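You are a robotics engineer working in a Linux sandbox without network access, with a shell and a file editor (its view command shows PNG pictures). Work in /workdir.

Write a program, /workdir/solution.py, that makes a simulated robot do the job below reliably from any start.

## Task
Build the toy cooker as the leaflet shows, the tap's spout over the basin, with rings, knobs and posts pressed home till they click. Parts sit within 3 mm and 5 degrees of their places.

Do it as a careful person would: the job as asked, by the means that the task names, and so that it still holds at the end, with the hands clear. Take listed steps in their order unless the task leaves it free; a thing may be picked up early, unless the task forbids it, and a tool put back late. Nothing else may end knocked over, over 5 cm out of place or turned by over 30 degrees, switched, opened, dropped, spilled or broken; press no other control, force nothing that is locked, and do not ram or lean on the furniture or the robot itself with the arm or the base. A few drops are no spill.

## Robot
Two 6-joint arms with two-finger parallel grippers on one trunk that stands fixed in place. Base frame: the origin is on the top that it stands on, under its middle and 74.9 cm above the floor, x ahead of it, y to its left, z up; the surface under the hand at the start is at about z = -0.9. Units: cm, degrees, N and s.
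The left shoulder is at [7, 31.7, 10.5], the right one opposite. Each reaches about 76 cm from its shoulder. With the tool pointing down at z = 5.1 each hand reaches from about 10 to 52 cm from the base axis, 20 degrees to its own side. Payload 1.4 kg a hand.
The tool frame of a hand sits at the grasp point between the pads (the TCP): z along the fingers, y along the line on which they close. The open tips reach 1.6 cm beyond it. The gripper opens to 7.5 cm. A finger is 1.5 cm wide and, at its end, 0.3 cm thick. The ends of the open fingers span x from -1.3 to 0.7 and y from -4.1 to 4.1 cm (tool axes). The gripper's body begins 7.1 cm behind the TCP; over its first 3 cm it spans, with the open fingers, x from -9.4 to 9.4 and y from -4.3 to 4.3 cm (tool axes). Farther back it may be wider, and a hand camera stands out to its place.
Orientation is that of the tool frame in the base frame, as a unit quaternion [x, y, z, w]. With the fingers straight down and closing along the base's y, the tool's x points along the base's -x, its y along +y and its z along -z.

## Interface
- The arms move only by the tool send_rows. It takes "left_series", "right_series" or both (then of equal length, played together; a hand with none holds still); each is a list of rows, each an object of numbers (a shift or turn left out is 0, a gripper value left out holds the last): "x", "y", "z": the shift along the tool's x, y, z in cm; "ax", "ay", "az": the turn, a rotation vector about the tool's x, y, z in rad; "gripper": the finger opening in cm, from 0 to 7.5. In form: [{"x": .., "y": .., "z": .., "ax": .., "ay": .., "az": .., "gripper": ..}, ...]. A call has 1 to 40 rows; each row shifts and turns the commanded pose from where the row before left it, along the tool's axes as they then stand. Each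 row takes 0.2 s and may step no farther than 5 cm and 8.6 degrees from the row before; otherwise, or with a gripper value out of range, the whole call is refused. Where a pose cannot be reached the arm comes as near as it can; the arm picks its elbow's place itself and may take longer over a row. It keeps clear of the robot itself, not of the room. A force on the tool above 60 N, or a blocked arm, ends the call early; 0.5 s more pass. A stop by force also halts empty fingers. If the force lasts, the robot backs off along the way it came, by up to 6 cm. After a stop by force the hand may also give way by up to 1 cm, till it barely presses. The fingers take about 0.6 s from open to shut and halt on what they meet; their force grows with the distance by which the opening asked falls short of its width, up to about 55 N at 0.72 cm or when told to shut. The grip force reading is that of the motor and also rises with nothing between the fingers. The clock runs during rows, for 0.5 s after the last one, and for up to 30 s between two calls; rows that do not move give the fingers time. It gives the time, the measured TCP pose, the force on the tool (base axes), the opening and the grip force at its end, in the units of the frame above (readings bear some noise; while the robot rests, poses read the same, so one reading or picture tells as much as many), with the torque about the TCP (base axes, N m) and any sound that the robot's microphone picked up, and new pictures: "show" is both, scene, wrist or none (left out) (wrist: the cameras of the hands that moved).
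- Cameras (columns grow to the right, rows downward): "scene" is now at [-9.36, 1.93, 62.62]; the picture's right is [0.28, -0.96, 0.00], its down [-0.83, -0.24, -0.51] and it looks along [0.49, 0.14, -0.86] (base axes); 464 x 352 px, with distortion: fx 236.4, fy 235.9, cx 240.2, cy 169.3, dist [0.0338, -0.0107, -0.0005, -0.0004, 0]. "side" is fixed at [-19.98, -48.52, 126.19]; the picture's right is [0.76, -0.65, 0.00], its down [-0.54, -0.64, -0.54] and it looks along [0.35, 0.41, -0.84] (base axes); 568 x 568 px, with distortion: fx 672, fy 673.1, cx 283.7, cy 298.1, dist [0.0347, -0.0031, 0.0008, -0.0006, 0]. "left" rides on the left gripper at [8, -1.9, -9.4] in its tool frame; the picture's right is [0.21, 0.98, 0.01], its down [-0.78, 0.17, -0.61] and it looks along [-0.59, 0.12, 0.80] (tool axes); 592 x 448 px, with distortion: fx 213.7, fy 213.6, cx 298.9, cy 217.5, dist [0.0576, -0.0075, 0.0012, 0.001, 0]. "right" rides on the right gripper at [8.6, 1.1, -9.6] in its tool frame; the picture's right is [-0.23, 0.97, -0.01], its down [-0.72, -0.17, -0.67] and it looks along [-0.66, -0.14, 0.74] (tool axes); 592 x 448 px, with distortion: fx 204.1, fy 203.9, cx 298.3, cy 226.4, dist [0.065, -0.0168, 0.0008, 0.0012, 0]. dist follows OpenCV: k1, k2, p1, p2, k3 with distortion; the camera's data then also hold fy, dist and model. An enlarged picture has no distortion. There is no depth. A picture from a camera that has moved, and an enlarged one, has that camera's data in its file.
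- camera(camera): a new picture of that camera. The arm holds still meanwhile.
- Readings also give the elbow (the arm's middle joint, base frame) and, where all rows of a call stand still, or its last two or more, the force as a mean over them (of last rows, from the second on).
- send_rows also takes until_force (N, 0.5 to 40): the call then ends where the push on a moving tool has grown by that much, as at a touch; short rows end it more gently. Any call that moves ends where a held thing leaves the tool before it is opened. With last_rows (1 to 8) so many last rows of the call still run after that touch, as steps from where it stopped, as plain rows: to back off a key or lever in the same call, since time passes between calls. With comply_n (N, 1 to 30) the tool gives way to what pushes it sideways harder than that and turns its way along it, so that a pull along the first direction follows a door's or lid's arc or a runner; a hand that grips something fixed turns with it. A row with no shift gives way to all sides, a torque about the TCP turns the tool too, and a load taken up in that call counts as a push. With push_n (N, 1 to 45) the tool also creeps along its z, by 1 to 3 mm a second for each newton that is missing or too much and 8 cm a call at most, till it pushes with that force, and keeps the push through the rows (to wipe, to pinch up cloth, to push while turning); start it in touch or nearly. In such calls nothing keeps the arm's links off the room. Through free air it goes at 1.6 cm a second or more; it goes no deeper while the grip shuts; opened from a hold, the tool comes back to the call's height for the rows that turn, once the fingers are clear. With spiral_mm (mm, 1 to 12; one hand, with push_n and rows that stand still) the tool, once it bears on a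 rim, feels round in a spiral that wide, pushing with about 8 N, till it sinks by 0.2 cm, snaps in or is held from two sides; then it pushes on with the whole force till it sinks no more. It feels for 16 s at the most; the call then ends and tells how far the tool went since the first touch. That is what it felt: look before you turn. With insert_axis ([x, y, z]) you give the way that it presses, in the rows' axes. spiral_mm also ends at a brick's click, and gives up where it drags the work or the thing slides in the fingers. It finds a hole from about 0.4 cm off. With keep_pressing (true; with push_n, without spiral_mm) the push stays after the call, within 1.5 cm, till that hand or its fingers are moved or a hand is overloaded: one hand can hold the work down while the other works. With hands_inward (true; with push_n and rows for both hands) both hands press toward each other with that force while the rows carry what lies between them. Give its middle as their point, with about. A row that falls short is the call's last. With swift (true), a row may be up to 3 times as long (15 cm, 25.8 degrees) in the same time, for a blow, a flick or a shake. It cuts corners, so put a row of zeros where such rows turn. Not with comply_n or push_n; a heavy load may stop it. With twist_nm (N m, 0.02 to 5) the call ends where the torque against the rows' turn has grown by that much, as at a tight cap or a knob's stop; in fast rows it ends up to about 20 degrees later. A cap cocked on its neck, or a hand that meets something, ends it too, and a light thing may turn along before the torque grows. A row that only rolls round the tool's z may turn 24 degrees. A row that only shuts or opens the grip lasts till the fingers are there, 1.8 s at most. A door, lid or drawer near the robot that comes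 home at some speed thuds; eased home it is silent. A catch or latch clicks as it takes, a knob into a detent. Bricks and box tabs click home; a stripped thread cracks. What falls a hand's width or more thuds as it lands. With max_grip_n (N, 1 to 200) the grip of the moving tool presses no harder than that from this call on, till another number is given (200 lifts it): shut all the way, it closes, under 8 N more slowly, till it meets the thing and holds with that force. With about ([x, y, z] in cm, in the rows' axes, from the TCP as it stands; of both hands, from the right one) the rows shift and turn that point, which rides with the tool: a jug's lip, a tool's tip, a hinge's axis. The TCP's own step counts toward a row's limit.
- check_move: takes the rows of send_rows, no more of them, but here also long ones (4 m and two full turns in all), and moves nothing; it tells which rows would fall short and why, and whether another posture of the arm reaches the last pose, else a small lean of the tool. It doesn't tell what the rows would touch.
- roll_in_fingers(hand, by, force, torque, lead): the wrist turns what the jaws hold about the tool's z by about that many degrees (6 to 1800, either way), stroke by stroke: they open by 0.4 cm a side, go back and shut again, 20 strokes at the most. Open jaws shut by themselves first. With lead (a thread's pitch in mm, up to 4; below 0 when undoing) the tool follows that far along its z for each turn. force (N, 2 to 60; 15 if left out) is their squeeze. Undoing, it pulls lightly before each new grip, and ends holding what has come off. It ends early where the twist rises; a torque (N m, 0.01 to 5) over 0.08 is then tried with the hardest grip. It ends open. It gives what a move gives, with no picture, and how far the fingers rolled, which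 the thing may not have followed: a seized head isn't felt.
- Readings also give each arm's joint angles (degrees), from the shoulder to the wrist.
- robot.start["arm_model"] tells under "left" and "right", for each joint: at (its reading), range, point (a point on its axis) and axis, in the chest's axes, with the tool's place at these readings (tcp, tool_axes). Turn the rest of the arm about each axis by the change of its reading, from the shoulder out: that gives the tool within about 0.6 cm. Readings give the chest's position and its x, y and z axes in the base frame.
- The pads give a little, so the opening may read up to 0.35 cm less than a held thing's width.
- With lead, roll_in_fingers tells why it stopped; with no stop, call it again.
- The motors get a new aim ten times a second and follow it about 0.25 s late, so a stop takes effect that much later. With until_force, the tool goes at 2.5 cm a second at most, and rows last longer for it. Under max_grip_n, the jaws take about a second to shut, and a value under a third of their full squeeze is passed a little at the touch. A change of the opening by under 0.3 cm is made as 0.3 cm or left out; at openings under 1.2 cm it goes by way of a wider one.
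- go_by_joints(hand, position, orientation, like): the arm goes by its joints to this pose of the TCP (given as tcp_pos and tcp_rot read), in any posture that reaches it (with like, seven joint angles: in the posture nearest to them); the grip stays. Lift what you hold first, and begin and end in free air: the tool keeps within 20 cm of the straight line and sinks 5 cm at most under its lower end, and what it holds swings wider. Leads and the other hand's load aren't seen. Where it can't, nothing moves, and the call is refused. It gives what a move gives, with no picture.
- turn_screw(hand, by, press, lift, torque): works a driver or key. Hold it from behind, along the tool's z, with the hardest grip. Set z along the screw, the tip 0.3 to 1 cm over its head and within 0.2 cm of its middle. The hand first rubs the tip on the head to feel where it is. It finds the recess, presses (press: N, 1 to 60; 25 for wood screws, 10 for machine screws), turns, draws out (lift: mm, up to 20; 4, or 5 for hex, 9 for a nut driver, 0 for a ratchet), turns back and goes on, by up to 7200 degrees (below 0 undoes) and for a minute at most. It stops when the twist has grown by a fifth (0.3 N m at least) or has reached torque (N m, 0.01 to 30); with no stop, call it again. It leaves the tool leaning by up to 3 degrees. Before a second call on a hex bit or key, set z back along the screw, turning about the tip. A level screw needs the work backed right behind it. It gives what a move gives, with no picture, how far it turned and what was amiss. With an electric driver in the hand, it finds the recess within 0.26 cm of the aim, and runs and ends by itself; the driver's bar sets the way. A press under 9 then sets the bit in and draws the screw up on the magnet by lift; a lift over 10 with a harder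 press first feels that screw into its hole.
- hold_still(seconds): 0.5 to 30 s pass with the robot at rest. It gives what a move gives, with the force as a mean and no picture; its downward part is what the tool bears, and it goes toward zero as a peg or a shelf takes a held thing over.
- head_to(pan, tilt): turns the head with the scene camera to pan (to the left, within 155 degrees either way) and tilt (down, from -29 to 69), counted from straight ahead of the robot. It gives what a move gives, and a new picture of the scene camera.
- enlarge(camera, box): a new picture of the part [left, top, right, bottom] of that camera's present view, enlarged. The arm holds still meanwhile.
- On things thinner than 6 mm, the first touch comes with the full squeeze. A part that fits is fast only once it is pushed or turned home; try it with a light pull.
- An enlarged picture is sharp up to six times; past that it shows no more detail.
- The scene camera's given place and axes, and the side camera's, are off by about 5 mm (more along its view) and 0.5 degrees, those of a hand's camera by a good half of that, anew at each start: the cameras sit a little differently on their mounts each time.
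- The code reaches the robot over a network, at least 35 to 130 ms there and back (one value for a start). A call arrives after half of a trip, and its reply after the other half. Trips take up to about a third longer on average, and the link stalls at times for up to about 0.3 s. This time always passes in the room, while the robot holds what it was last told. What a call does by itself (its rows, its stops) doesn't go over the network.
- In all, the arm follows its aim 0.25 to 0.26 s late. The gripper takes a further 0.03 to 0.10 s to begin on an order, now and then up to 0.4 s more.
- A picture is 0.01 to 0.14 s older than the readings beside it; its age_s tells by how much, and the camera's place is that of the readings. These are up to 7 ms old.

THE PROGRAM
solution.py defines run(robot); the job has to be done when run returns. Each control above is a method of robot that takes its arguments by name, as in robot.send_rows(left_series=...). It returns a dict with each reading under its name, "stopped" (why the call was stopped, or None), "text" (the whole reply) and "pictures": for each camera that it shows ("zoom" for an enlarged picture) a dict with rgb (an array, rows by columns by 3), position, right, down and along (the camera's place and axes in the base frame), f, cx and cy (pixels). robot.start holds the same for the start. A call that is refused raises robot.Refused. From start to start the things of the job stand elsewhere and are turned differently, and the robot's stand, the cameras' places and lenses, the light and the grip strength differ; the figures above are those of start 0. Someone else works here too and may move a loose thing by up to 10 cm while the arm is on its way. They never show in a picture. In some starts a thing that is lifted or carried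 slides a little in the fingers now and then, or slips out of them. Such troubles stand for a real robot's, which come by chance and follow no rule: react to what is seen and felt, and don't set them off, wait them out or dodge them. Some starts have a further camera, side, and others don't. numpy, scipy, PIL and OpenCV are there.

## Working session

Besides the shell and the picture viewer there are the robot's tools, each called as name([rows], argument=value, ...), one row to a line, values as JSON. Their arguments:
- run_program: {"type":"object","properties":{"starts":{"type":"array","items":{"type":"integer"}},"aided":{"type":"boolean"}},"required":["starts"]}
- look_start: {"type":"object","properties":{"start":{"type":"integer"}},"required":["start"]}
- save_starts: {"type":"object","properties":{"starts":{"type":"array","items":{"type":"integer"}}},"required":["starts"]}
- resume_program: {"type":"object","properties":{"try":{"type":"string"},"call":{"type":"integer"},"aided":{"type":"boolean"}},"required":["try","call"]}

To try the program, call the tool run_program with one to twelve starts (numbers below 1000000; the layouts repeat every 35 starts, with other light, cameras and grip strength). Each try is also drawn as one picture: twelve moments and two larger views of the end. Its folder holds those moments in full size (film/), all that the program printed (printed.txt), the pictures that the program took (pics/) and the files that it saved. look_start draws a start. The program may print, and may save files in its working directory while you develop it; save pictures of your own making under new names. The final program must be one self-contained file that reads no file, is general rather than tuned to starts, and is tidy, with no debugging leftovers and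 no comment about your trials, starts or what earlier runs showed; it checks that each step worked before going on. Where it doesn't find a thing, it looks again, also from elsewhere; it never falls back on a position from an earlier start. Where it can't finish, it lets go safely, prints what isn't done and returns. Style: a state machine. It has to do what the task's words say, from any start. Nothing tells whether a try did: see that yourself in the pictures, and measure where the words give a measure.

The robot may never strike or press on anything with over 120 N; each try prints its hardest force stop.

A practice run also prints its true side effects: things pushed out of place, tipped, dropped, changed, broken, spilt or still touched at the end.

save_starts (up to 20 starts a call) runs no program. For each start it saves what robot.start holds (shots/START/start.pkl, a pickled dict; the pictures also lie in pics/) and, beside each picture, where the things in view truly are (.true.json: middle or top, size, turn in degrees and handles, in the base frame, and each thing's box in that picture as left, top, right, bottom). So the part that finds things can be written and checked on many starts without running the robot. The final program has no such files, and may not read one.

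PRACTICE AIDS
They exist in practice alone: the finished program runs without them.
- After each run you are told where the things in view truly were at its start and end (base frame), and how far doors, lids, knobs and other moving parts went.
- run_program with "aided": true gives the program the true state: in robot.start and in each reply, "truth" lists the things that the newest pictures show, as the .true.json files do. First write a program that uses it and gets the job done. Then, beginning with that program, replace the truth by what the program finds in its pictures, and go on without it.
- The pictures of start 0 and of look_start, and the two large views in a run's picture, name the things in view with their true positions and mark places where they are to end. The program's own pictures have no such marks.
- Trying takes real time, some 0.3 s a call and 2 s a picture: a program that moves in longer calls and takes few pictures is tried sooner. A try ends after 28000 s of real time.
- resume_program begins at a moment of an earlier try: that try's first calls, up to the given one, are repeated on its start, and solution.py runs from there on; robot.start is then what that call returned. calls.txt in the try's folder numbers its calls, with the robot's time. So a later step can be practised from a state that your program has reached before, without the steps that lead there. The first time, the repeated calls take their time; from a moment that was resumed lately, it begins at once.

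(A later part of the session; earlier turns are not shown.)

```bash
cd /workdir && ls && wc -l src/*
```

```text
an4.py
an4b.py
an4c.py
cal1.pkl
cal2.pkl
cal4.pkl
calib1.py
calib2.py
calib3.py
calib4.py
calib5.py
col.py
exp1.py
exp2.py
exp3.py
exp4.py
exp5.py
io_.py
kin.py
lib.py
mont.py
pics
reach.py
runs
shots
solution.py
src
start0
stiff.py
tdiag.py
tplan.py
tr.py
v
vis0.py
xl.py
  183 src/a_base.py
  288 src/b_parts.py
   32 src/d_arm.py
  298 src/e_plan.py
  801 total
```

```bash
cd /workdir && cat src/a_base.py src/b_parts.py
```

```text
"""Builds the toy cooker of the leaflet with two arms, guided by the head and hand cameras.

Lengths are in cm and angles in radians; a pose is a 4 x 4 matrix in the base frame.
"""
import itertools
from collections import Counter, namedtuple

import cv2
import numpy as np
from scipy import ndimage
from scipy.optimize import least_squares
from scipy.spatial.transform import Rotation

DEG = np.pi / 180
X, Y, Z = 0, 1, 2
RANDOM = np.random.default_rng(0)


class Trouble(Exception):
    """A step did not work out; the state machine decides how to go on."""


# ---------------------------------------------------------------- poses

def twist(v):
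    """The poses that shift by v[..., :3] and turn by the rotation vectors v[..., 3:]."""
    v = np.asarray(v, float)
    out = np.zeros(v.shape[:-1] + (4, 4))
    out[..., :3, :3] = Rotation.from_rotvec(v[..., 3:].reshape(-1, 3)).as_matrix().reshape(v.shape[:-1] + (3, 3))
    out[..., :3, 3], out[..., 3, 3] = v[..., :3], 1
    return out


def untwist(pose):
    turns = Rotation.from_matrix(pose[..., :3, :3].reshape(-1, 3, 3)).as_rotvec()
    return np.concatenate([pose[..., :3, 3], turns.reshape(pose.shape[:-2] + (3,))], -1)


def shift(x=0.0, y=0.0, z=0.0):
    out = np.tile(np.eye(4), np.broadcast(x, y, z).shape + (1, 1))
    out[..., 0, 3], out[..., 1, 3], out[..., 2, 3] = x, y, z
    return out


def turn(axis, angle):
    i, j = (axis + 1) % 3, (axis + 2) % 3
    out = np.tile(np.eye(4), np.shape(angle) + (1, 1))
    out[..., i, i] = out[..., j, j] = np.cos(angle)
    out[..., j, i] = np.sin(angle)
    out[..., i, j] = -out[..., j, i]
    return out


def inverse(pose):
    out = np.array(pose)
    out[..., :3, :3] = np.swapaxes(pose[..., :3, :3], -1, -2)
    out[..., :3, 3:] = -out[..., :3, :3] @ pose[..., :3, 3:]
    return out


def spin(pose, vectors):
    return vectors @ np.swapaxes(pose[..., :3, :3], -1, -2)


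def carry(pose, points):
    return spin(pose, points) + pose[..., None, :3, 3]


def length(v):
    return np.sqrt(np.einsum("...i,...i", v, v))


def unit(v):
    return v / (length(v)[..., None] + 1e-12)


def heading(pose):
    return np.arctan2(pose[..., 1, 0], pose[..., 0, 0])


def gap(a, b):
    """The distance and the angle between two poses."""
    v = untwist(inverse(a) @ b)
    return length(v[..., :3]), length(v[..., 3:])


def blend(a, b, shares):
    """The poses at these shares of the straight way from a to b."""
    return a @ twist(np.multiply.outer(shares, untwist(inverse(a) @ b)))


def ramp(value, low, high):
    return np.clip((value - low) / (high - low), 0, 1)


def grid(*axes):
    return np.array(list(itertools.product(*axes)), float)


# ---------------------------------------------------------------- the arms' build

ARM_BASES = {"left": (6.0, 30.0, 10.5), "right": (6.0, -30.0, 10.5)}
SHOULDER_OUT, UPPER_ARM, FOREARM, WRIST_LINK = 2.0, 26.4, (24.5, 6.0), 7.4
WRIST_TO_TOOL = turn(Y, np.pi / 2) @ shift(4.4, 0, 16.63)
JOINT_AXES = (Z, Y, Y, Y, Z, X)
JOINT_LOW = np.array([-148, -88, 2, -88, -88, -118]) * DEG
JOINT_HIGH = np.array([148, 118, 175, 88, 88, 118]) * DEG
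STIFFNESS = np.array([80.0, 80.0, 80.0, 10.0, 10.0, 10.0])        # N m per radian
STOWED = np.array([0, -60, 100, 20, 0, 0]) * DEG
FINGER_TIP, WIDEST = 1.6, 7.5
POINTING_DOWN = turn(Y, np.pi)


def links(side, q):
    """The frames of the six joints, and that of the tool, at the joint angles q[..., 6]."""
    steps = (shift(*ARM_BASES[side]), shift(SHOULDER_OUT), shift(z=UPPER_ARM) @ turn(Y, -np.pi / 2),
             shift(FOREARM[0], 0, FOREARM[1]), shift(WRIST_LINK), np.eye(4))
    frames = [np.eye(4)]
    for i, (step, axis) in enumerate(zip(steps, JOINT_AXES)):
        frames.append(frames[-1] @ step @ turn(axis, q[..., i]))
    return frames[1:] + [frames[-1] @ WRIST_TO_TOOL]


def tool_at(side, q):
    return links(side, q)[-1]


def joints_for(side, tool):
    """The joint angles for tool poses; nan where the arm is too short."""
    wrist = tool @ inverse(WRIST_TO_TOOL)
    place = wrist[..., :3, 3] - ARM_BASES[side]
    swing = np.arctan2(place[..., 1], place[..., 0])
    axes = turn(Z, -swing) @ wrist
    pitch = np.arctan2(-axes[..., 2, 0], axes[..., 0, 0])
    out = np.hypot(place[..., 0], place[..., 1]) - SHOULDER_OUT - WRIST_LINK * np.cos(pitch)
    up = place[..., 2] + WRIST_LINK * np.sin(pitch)
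    forearm = np.hypot(*FOREARM)
    cosine = (out ** 2 + up ** 2 - UPPER_ARM ** 2 - forearm ** 2) / (2 * UPPER_ARM * forearm)
    bend = np.arccos(np.where(abs(cosine) <= 1, cosine, np.nan))
    shoulder = np.arctan2(out, up) - np.arctan2(forearm * np.sin(bend), UPPER_ARM + forearm * cosine)
    elbow = bend + np.arctan2(FOREARM[1], FOREARM[0])
    nod = (pitch - shoulder - elbow + 1.5 * np.pi) % (2 * np.pi) - np.pi
    return np.stack([swing, shoulder, elbow, nod, np.arcsin(np.clip(axes[..., 1, 0], -1, 1)),
                     np.arctan2(-axes[..., 1, 2], axes[..., 1, 1])], -1)


def joint_torques(frames, point, force):
    """What a force (N) at a point does about each joint (N m)."""
    return np.stack([(np.cross(point - f[..., :3, 3], force) * f[..., :3, axis]).sum(-1) / 100
                     for f, axis in zip(frames, JOINT_AXES)], -1)


def own_weight(side, q):
    """The torques of the arm's weight about its joints."""
    frames, total = links(side, q), 0
    for link, middle, weight in ((1, (0, 0, 13.2), 11.8), (2, (12.2, 0, 3), 9.8), (3, (3.5, 0, 0), 8.3),
                                 (5, (7, 0, 0), 8.8)):
        point = carry(frames[link], np.array([middle], float))[..., 0, :]
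        total = total + joint_torques(frames, point, (0, 0, -weight)) * (np.arange(6) <= link)
    return total


def hand_balls(camera):
    """Balls (x, y, z, radius, jaw) in the tool frame that cover the shut gripper and its camera."""
    balls = []
    for z, back, thick in ((1.45, -0.8, 0.3), (0.8, -1.4, 0.56), (0, -2.2, 0.85), (-1.1, -3.2, 1.25),
                           (-2.4, -4.4, 1.7), (-3.9, -5.9, 2.2), (-5.9, -9.7, 2.5)):
        r = thick / 2
        for x in np.linspace(0.7 - r, back + r, 2 + int(-back / 2.5)):
            balls += [(x, jaw * r, z, r, jaw) for jaw in (-1, 1)]
    balls += [(x, y, -7.9, 1.7, 0) for x in (-8.4, -5.7, -3, -0.4) for y in (-3.3, -1.1, 1.1, 3.3)]
    balls += [(-4.4, 0, z, 3.6, 0) for z in (-11, -15)]
    balls += [(camera[0] + 0.6, camera[1], camera[2] - 1.0, 1.9, 0)]
    balls += [(x, camera[1] * x / 8, -11.7, 1.3, 0) for x in (0.5, 3, 5.5)]
    return np.array(balls)


LINK_BALLS = {3: np.array([(7.4, 0, 0, 4.3), (7.4, 0, 6, 4.5)]),
              2: np.array([(x, 0, 6, 4.3) for x in (24.5, 18, 12, 6, 0)]),
              1: np.array([(0, 0, z, 5.0) for z in (26.4, 21, 15, 9)])}
ROBOT_BOXES = ([((6, y, 0), (4.5, 10.5, 2.2)) for y in (-30, 30)] + [((6, y, 7), (5, 5, 7)) for y in (-30, 30)]
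               + [((0, 0, 0), (5, 5, 3.5)), ((0, 0, 5), (3, 3, 5)), ((-12, 0, 62), (8, 9, 8))]
               + [((-0.38 * (z - 8), 0, z), (3.5, 2.5, 5)) for z in (14, 24, 34, 44, 52)])


# ---------------------------------------------------------------- the parts

BLOCK = dict(long=27.0, wide=17.0, high=6.1, basin=2.44, tap=1.2, post_long=2.46, post_wide=1.86)
BASIN = dict(high=2.6, rim=2.8, inner=2.15, body=2.38, sunk=2.2)
TAP = dict(tenon=1.14, sunk=1.5, collar=1.8, neck=0.6, column=0.7, high=4.9, arm=4.0, out=3.33, pipe=0.4,
           nozzle=2.7, bend=0.7)
RING = dict(high=1.5, radius=2.7, first=0.65, pitch=0.35)
KNOB = dict(high=2.0, radius=1.4, dot=0.5, fillet=0.3)
POST = dict(long=2.4, wide=1.8, shoulder=12.9, high=14.3, pin=0.55, groove=0.75, sunk=2.4)
BOARD = dict(long=22.1, thick=0.6, high=10.4)
PLANK = dict(long=27.0, wide=4.0, high=1.6, hole=0.62)
REST = dict(long=25.0, wide=9.0, high=2.2, floor=0.6, post_x=8.5, post_y=-2.2, board_y=2.4)
LEAFLET = dict(long=42.0, deep=19.3, high=26.5)

# The leaflet's steps in their order: the kind of part, and its place from the middle of the block's top.
STEPS = (("basin", (7.0, -0.6, -BASIN["sunk"])),
         ("tap", (7.0, 4.0, 0)),
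         ("ring", (-8.8, 0.3, 0)), ("ring", (-2.0, 0.3, 0)),
         ("red knob", (-8.8, -6.0, 0)), ("red knob", (-2.0, -6.0, 0)), ("blue knob", (7.0, -6.0, 0)),
         ("post", (-11.8, 6.9, -POST["sunk"])), ("post", (11.8, 6.9, -POST["sunk"])),
         ("board", (0, 6.9, 0)),
         ("plank", (0, 6.9, POST["shoulder"] - POST["sunk"])))


class Kind:
    """What all parts of one kind share: the outline that cameras see, the bulk, and the ways to hold them.

    The methods take the lengths of the nominal toy and store them multiplied by its scale.
    """

    def __init__(self, name, colour, scale, folds=1, entry=0.0, drop=0.0, clicks=False):
        self.name, self.colour, self.scale, self.clicks = name, colour, scale, clicks
        self.entry = entry * scale                      # how far the part goes in from the first touch
        self.drop = drop * scale                        # how far above its seat it may be let go
        self.round = folds > 4
        self.twins = turn(Z, np.arange(folds) * 2 * np.pi / folds)
        self.marks, self.tubes, self.boxes, self.solids = [], [], [], []
        self.grasps, self.widths, self.costs, self.lies = [], [], [], []

    def line(self, a, b, count):
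        a, b = np.array(a) * self.scale, np.array(b) * self.scale
        self.marks += [(a + (b - a) * (i + 1) / (count + 1), unit(b - a)) for i in range(count)]

    def rectangle(self, x, y, z, long, wide, step):
        for k in (-0.5, 0.5):
            self.line((x - long / 2, y + k * wide, z), (x + long / 2, y + k * wide, z), int(long / step))
            self.line((x + k * long, y - wide / 2, z), (x + k * long, y + wide / 2, z), int(wide / step))

    def circle(self, x, y, z, radius, count):
        for a in np.arange(count) * 2 * np.pi / count:
            c, s = np.cos(a), np.sin(a)
            self.marks.append((np.array([x + radius * c, y + radius * s, z]) * self.scale, np.array([-s, c, 0])))

    def tube(self, a, b, radius, count):
        self.tubes.append((np.array(a) * self.scale, np.array(b) * self.scale, radius * self.scale, count))

    def bulk(self, x, y, low, high, long, wide, sides=4):
        """An upright prism, with that many sides, that hides things and must not be run into."""
        middle, half = np.array([[x, y, (low + high) / 2], [long / 2, wide / 2, (high - low) / 2]]) * self.scale
        self.boxes.append((middle, half))
        self.solids.append(prism(middle, half, sides))

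    def cuboid(self, low, high, long, wide, step):
        self.bulk(0, 0, low, high, long, wide)
        for z in (low, high):
            self.rectangle(0, 0, z, long, wide, step)
        for x, y in grid((-long / 2, long / 2), (-wide / 2, wide / 2)):
            self.line((x, y, low), (x, y, high), int((high - low) / step))

    def cylinder(self, low, high, radius, count):
        self.bulk(0, 0, low, high, 2 * radius, 2 * radius, 12)
        self.tube((0, 0, low), (0, 0, high), radius, count)

    def grasp(self, point, swing, tilt, beyond, width, cost, lie=np.eye(4)):
        """A grasp from above whose fingertips reach that far beyond the point, tilted about the closing line."""
        self.grasps.append(shift(*np.array(point) * self.scale) @ inverse(lie) @ turn(Z, swing * DEG)
                           @ turn(Y, -tilt * DEG) @ POINTING_DOWN @ shift(z=beyond - FINGER_TIP))
        self.widths.append(width * self.scale)
        self.costs.append(cost)

    def finish(self, *lies):
        """Takes the turns in which the part can lie on a table, the usual one first."""
        self.points, self.directions = (np.array(v) for v in zip(*self.marks))
        self.grasps, self.widths, self.costs = np.array(self.grasps), np.array(self.widths), np.array(self.costs)
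        self.corners = np.vstack([middle + half * grid((-1, 1), (-1, 1), (-1, 1)) for middle, half in self.boxes])
        self.middle = (self.corners.min(0) + self.corners.max(0)) / 2
        self.radius = length(self.corners - self.middle).max()
        for lie in lies:
            lowest = carry(lie, self.outline(self.middle + 99 * lie[0, :3])[0] - self.middle)[:, 2].min()
            self.lies.append(shift(z=-lowest) @ lie @ shift(*-self.middle))
        balls = []
        for middle, half in self.boxes:
            r = np.clip(half.min(), 0.6, 1.4)
            spans = [np.linspace(-h, h, int(np.ceil(h / r * 0.8)) + 1) for h in np.maximum(half - 0.8 * r, 0)]
            balls += [(*(middle + p), r) for p in grid(*spans)]
        self.balls = np.array(balls)
        return self

    def outline(self, eye):
        """The points and directions of the edges, with the flanks of round bodies as seen from that point."""
        points, directions = [self.points], [self.directions]
        for a, b, radius, count in self.tubes:
            axis = unit(b - a)
            toward = eye - a - axis * ((eye - a) @ axis)
            near = radius / max(length(toward), radius)
            along = a + np.outer(np.arange(1, count + 1) / (count + 1), b - a) + radius * near * unit(toward)
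            aside = radius * np.sqrt(1 - near ** 2) * np.cross(axis, unit(toward))
            points += [along + aside, along - aside]
            directions.append(np.tile(axis, (2 * count, 1)))
        return np.vstack(points), np.vstack(directions)

    def nearest_twin(self, pose, to):
        """Of the poses in which the part looks the same as in this one, the nearest to another."""
        if self.round:
            between = inverse(pose) @ to
            return pose @ turn(Z, np.arctan2(between[1, 0] - between[0, 1], between[0, 0] + between[1, 1]))
        twins = pose @ self.twins
        return twins[gap(twins, to)[1].argmin()]


def prism(middle, half, sides=4):
    """The planes (normal and offset, negative inside) of an upright prism."""
    angles = np.arange(sides) * 2 * np.pi / sides
    normals = np.vstack([np.c_[np.cos(angles), np.sin(angles), 0 * angles], [[0, 0, 1], [0, 0, -1]]])
    reach = length(normals * half) * np.where(normals[:, 2] == 0, 1 if sides == 4 else np.cos(np.pi / sides), 1)
    return np.c_[normals, -reach - normals @ middle]


UPRIGHT, ON_ITS_SIDE, UPSIDE_DOWN = np.eye(4), turn(Y, np.pi / 2), turn(Y, np.pi)


def make_block(scale):
    d, kind = BLOCK, Kind("block", "wood", scale)
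    kind.cuboid(-d["high"], 0, d["long"], d["wide"], 0.8)
    for name, (x, y, _) in STEPS:
        if name == "basin":
            kind.circle(x, y, 0, d["basin"], 32)
        elif name == "tap":
            kind.rectangle(x, y, 0, d["tap"], d["tap"], 0.29)
        elif name == "post":
            kind.rectangle(x, y, 0, d["post_long"], d["post_wide"], 0.35)
        elif name == "ring" or "knob" in name:
            radius, high = (0.7, 0.95) if name == "ring" else (0.5, 1.25)
            kind.circle(x, y, high, radius - 0.15, 8)
            kind.tube((x, y, 0), (x, y, high - 0.15), radius, 3)
            kind.bulk(x, y, 0, high - 0.15, 2 * radius, 2 * radius, 8)
    x, y, _ = STEPS[0][1]
    for toward, wall, cost in ((0, d["long"] / 2 - x, 0), (-90, d["wide"] / 2 + y, 1.5)):
        width = wall - 0.8 * d["basin"]                 # one finger in the basin's hole, the other outside
        for swing, tilt in grid((toward + 90, toward - 90), (0, 12, 24, 36, -12)):
            tips = np.array([x, y, -1.5]) + carry(turn(Z, toward * DEG), np.array([[wall - width / 2, 0, 0]]))[0]
            tips += (0.022 * tilt - 0.6) * turn(Z, swing * DEG)[:3, 0]
            kind.grasp(tips, swing, tilt, 0, width, cost + (tilt / 25) ** 2)
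    return kind.finish(UPRIGHT)


def add_round_grasps(kind, low, high, radius):
    for tilt in (0, 8, 16, 24, 32, 40, 46, -10, -20, -30, -36):
        tip = low + (0.3 + 0.7 * abs(np.sin(tilt * DEG))) / kind.scale
        kind.grasp((0, 0, tip), 0, tilt, 0, 2 * radius, (tilt / 25) ** 2)
    for tilt in (55, 70, 90, 110, 125, 135, 150, 180, -45, -55, -70, -90, -110, -125, -135, -150):
        kind.grasp((0, 0, high / 2), 0, tilt, 0.4, 2 * radius, 4)


def make_basin(scale):
    d, kind = BASIN, Kind("basin", "grey", scale, 24, BASIN["sunk"], 1.0)
    kind.cylinder(0, d["sunk"], d["body"], 4)
    kind.cylinder(d["sunk"], d["high"], d["rim"], 1)
    for z, radius in ((0, d["body"]), (d["sunk"], d["rim"]), (d["high"], d["rim"]), (d["high"], d["inner"])):
        kind.circle(0, 0, z, radius, 36)
    add_round_grasps(kind, 1.2, d["high"], d["rim"])
    return kind.finish(UPRIGHT, UPSIDE_DOWN)


def make_ring(scale):
    d, kind = RING, Kind("ring", "striped", scale, 24, 0.95, clicks=True)
    kind.cylinder(0, d["high"], d["radius"], 3)
    for z in (0, d["high"]):
        kind.circle(0, 0, z, d["radius"], 32)
    for i in range(6):
        kind.circle(0, 0, d["high"], d["first"] + i * d["pitch"], 8 + 3 * i)
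    add_round_grasps(kind, 0, d["high"], d["radius"])
    return kind.finish(UPRIGHT, UPSIDE_DOWN)


def make_knob(scale, colour):
    d, kind = KNOB, Kind(colour + " knob", colour, scale, 24, 1.25, clicks=True)
    kind.cylinder(0, d["high"] - d["fillet"], d["radius"], 5)
    kind.bulk(0, 0, d["high"] - d["fillet"], d["high"], *[2 * (d["radius"] - d["fillet"])] * 2, 8)
    kind.circle(0, 0, 0, d["radius"], 28)
    kind.circle(0, 0, d["high"] - 0.3 * d["fillet"], d["radius"] - 0.3 * d["fillet"], 24)
    kind.circle(0, 0, d["high"], d["dot"], 16)
    add_round_grasps(kind, 0.1, d["high"], d["radius"])
    return kind.finish(UPRIGHT, ON_ITS_SIDE, UPSIDE_DOWN)


def make_tap(scale):
    """The origin lies under the collar, and the spout points along -y."""
    d, kind = TAP, Kind("tap", "metal", scale, 1, TAP["sunk"], 0.3)
    kind.cuboid(-d["sunk"], 0, d["tenon"], d["tenon"], 0.28)
    kind.cuboid(0, d["neck"], d["collar"], d["collar"], 0.35)
    kind.cylinder(d["neck"], d["high"], d["column"], 14)
    kind.circle(0, 0, d["high"], d["column"] - 0.05, 14)
    bend = [(0, d["bend"] * (1 - np.sin(a)) - d["out"], d["arm"] - d["bend"] * (1 - np.cos(a)))
            for a in np.arange(0, 91, 30) * DEG]
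    pipe = [(0, -d["column"], d["arm"]), *bend, (0, -d["out"], d["nozzle"])]
    for a, b, count in zip(pipe, pipe[1:], (8, 1, 1, 1, 3)):
        kind.tube(a, b, d["pipe"], count)
    kind.circle(0, -d["out"], d["nozzle"], d["pipe"], 8)
    kind.bulk(0, -d["out"] / 2, d["arm"] - 0.3, d["arm"] + 0.3, 0.55, d["out"] - 0.3)
    kind.bulk(0, -d["out"], d["nozzle"], d["arm"] - 0.3, 2 * d["pipe"], 2 * d["pipe"], 8)
    span, sides = d["column"] + d["out"] + d["pipe"], (turn(Y, 93 * DEG), turn(Y, -93 * DEG))
    for lie, flip in itertools.product(sides, (0, 180)):
        downhill = lie[2, 0] * (1 if flip else -1)

        def add(point, swing, tilt, width, cost):
            beyond = (0.75 * scale - 0.25 - 0.7 * abs(np.sin(tilt * DEG))) / np.cos(tilt * DEG)
            kind.grasp(point, swing + flip, tilt, beyond, width, cost, lie)

        for tilt in (0, 15, -15) + ((25, 31, 36, 41, 45, -28) if downhill < 0 else (-22, -27, -32, -37, 30)):
            add((0, d["column"] - span / 2, 2.9), 0, tilt, span, 1.0)
        for tilt in (0, 20, 38, -20):
            add((0, 0, -0.7), 0, tilt, d["collar"], 2.0)
            add((0, 0.2 - d["out"], 3.55), 90, tilt, d["arm"] + d["pipe"] - d["nozzle"], 2.5)
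    for swing, tilt in grid((90, -90), (0, 12, 24, 36, 46, -12, -24, -36)):
        kind.grasp((0, 0, 3.2), swing, tilt, 0.8, 2 * d["column"], (tilt / 30) ** 2)
    return kind.finish(*sides, turn(X, 52 * DEG))


def make_post(scale):
    d, kind = POST, Kind("post", "wood", scale, 2, POST["sunk"], clicks=True)
    kind.cuboid(0, d["shoulder"], d["long"], d["wide"], 0.55)
    for x, y in grid((-d["long"] / 2, d["long"] / 2), (-d["groove"] / 2, d["groove"] / 2)):
        kind.line((x, y, 0), (x, y, d["shoulder"]), 12)
    kind.cylinder(d["shoulder"], d["high"] - 0.15, d["pin"], 3)
    kind.circle(0, 0, d["high"], d["pin"] - 0.15, 10)
    for swing, tilt, z in grid((0, 90), (0, 10, 20, 30, 40, 48, 56, 66, -20, -35, -45, -55), (11.3, 9.3, 7)):
        kind.grasp((0, 0, z), swing, tilt, 1.3 if abs(tilt) < 42 else 0.4, d["long"] if swing else d["wide"],
                   (tilt / 35) ** 2 + swing / 120 + (0.4 if z > 11 else 0))
    return kind.finish(turn(X, np.pi / 2), ON_ITS_SIDE)


def make_board(scale):
    d, kind = BOARD, Kind("board", "teal", scale, 2, POST["shoulder"] - POST["sunk"], 1.5)
    kind.cuboid(0, d["high"], d["long"], d["thick"], 0.55)
    for x, tilt, deep in grid((-7.5, -5, -2.5, 0, 2.5, 5), (20, 27, 34, 41, 48, 55, 62, -25, -35), (1.0, 2.0, 3.0)):
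        kind.grasp((x, 0, d["high"] - deep), 0, tilt, 1.2, d["thick"], (tilt / 45) ** 2 + (x / 6) ** 2 + 0.6 / deep)
    return kind.finish(turn(X, np.pi / 2))


def make_plank(scale):
    d, kind = PLANK, Kind("plank", "red", scale, 2, POST["high"] - POST["shoulder"])
    kind.cuboid(0, d["high"], d["long"], d["wide"], 0.5)
    for name, (x, _, _) in STEPS:
        if name == "post":
            kind.circle(x, 0, d["high"], d["hole"], 14)
    for x, tilt in grid((-7, -3.5, 0, 3.5), (0, 10, 17, 24, 31, 38, 45, -15, -25, -34)):
        tip = (0.3 + 0.7 * abs(np.sin(tilt * DEG))) / scale
        kind.grasp((x, 0, tip), 0, tilt, 0, d["wide"], (tilt / 30) ** 2 + (x / 4) ** 2)
    return kind.finish(UPRIGHT)


def make_rest(scale):
    d, kind = REST, Kind("rest", "grey", scale)
    kind.cuboid(0, d["high"], d["long"], d["wide"], 0.7)
    kind.rectangle(0, d["post_y"], d["high"], 1.25, 1.25, 0.3)
    return kind.finish(UPRIGHT)


def make_leaflet(scale):
    """A card folded to a roof whose ridge runs along x; the printed side faces -y."""
    d, kind = LEAFLET, Kind("leaflet", "grey", scale)
    for x, z in grid((-0.5, 0.5), (0, 1)):
        foot, ridge = (x * d["long"], -d["deep"] / 2, 0), (x * d["long"], 0, d["high"])
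        kind.line(foot, ridge, 12)
        kind.line((0, *(ridge if z else foot)[1:]), ridge if z else foot, 16)
    for low in np.arange(8) / 8:
        kind.bulk(0, 0, low * d["high"], (low + 1 / 8) * d["high"], d["long"], (1 - low) * d["deep"])
    kind.solids = []
    return kind.finish(UPRIGHT)


def make_kinds(scale):
    kinds = [make(scale) for make in (make_block, make_rest, make_basin, make_tap, make_ring, make_post,
                                      make_board, make_plank)]
    return {kind.name: kind for kind in kinds + [make_knob(scale, "red"), make_knob(scale, "blue")]}
```

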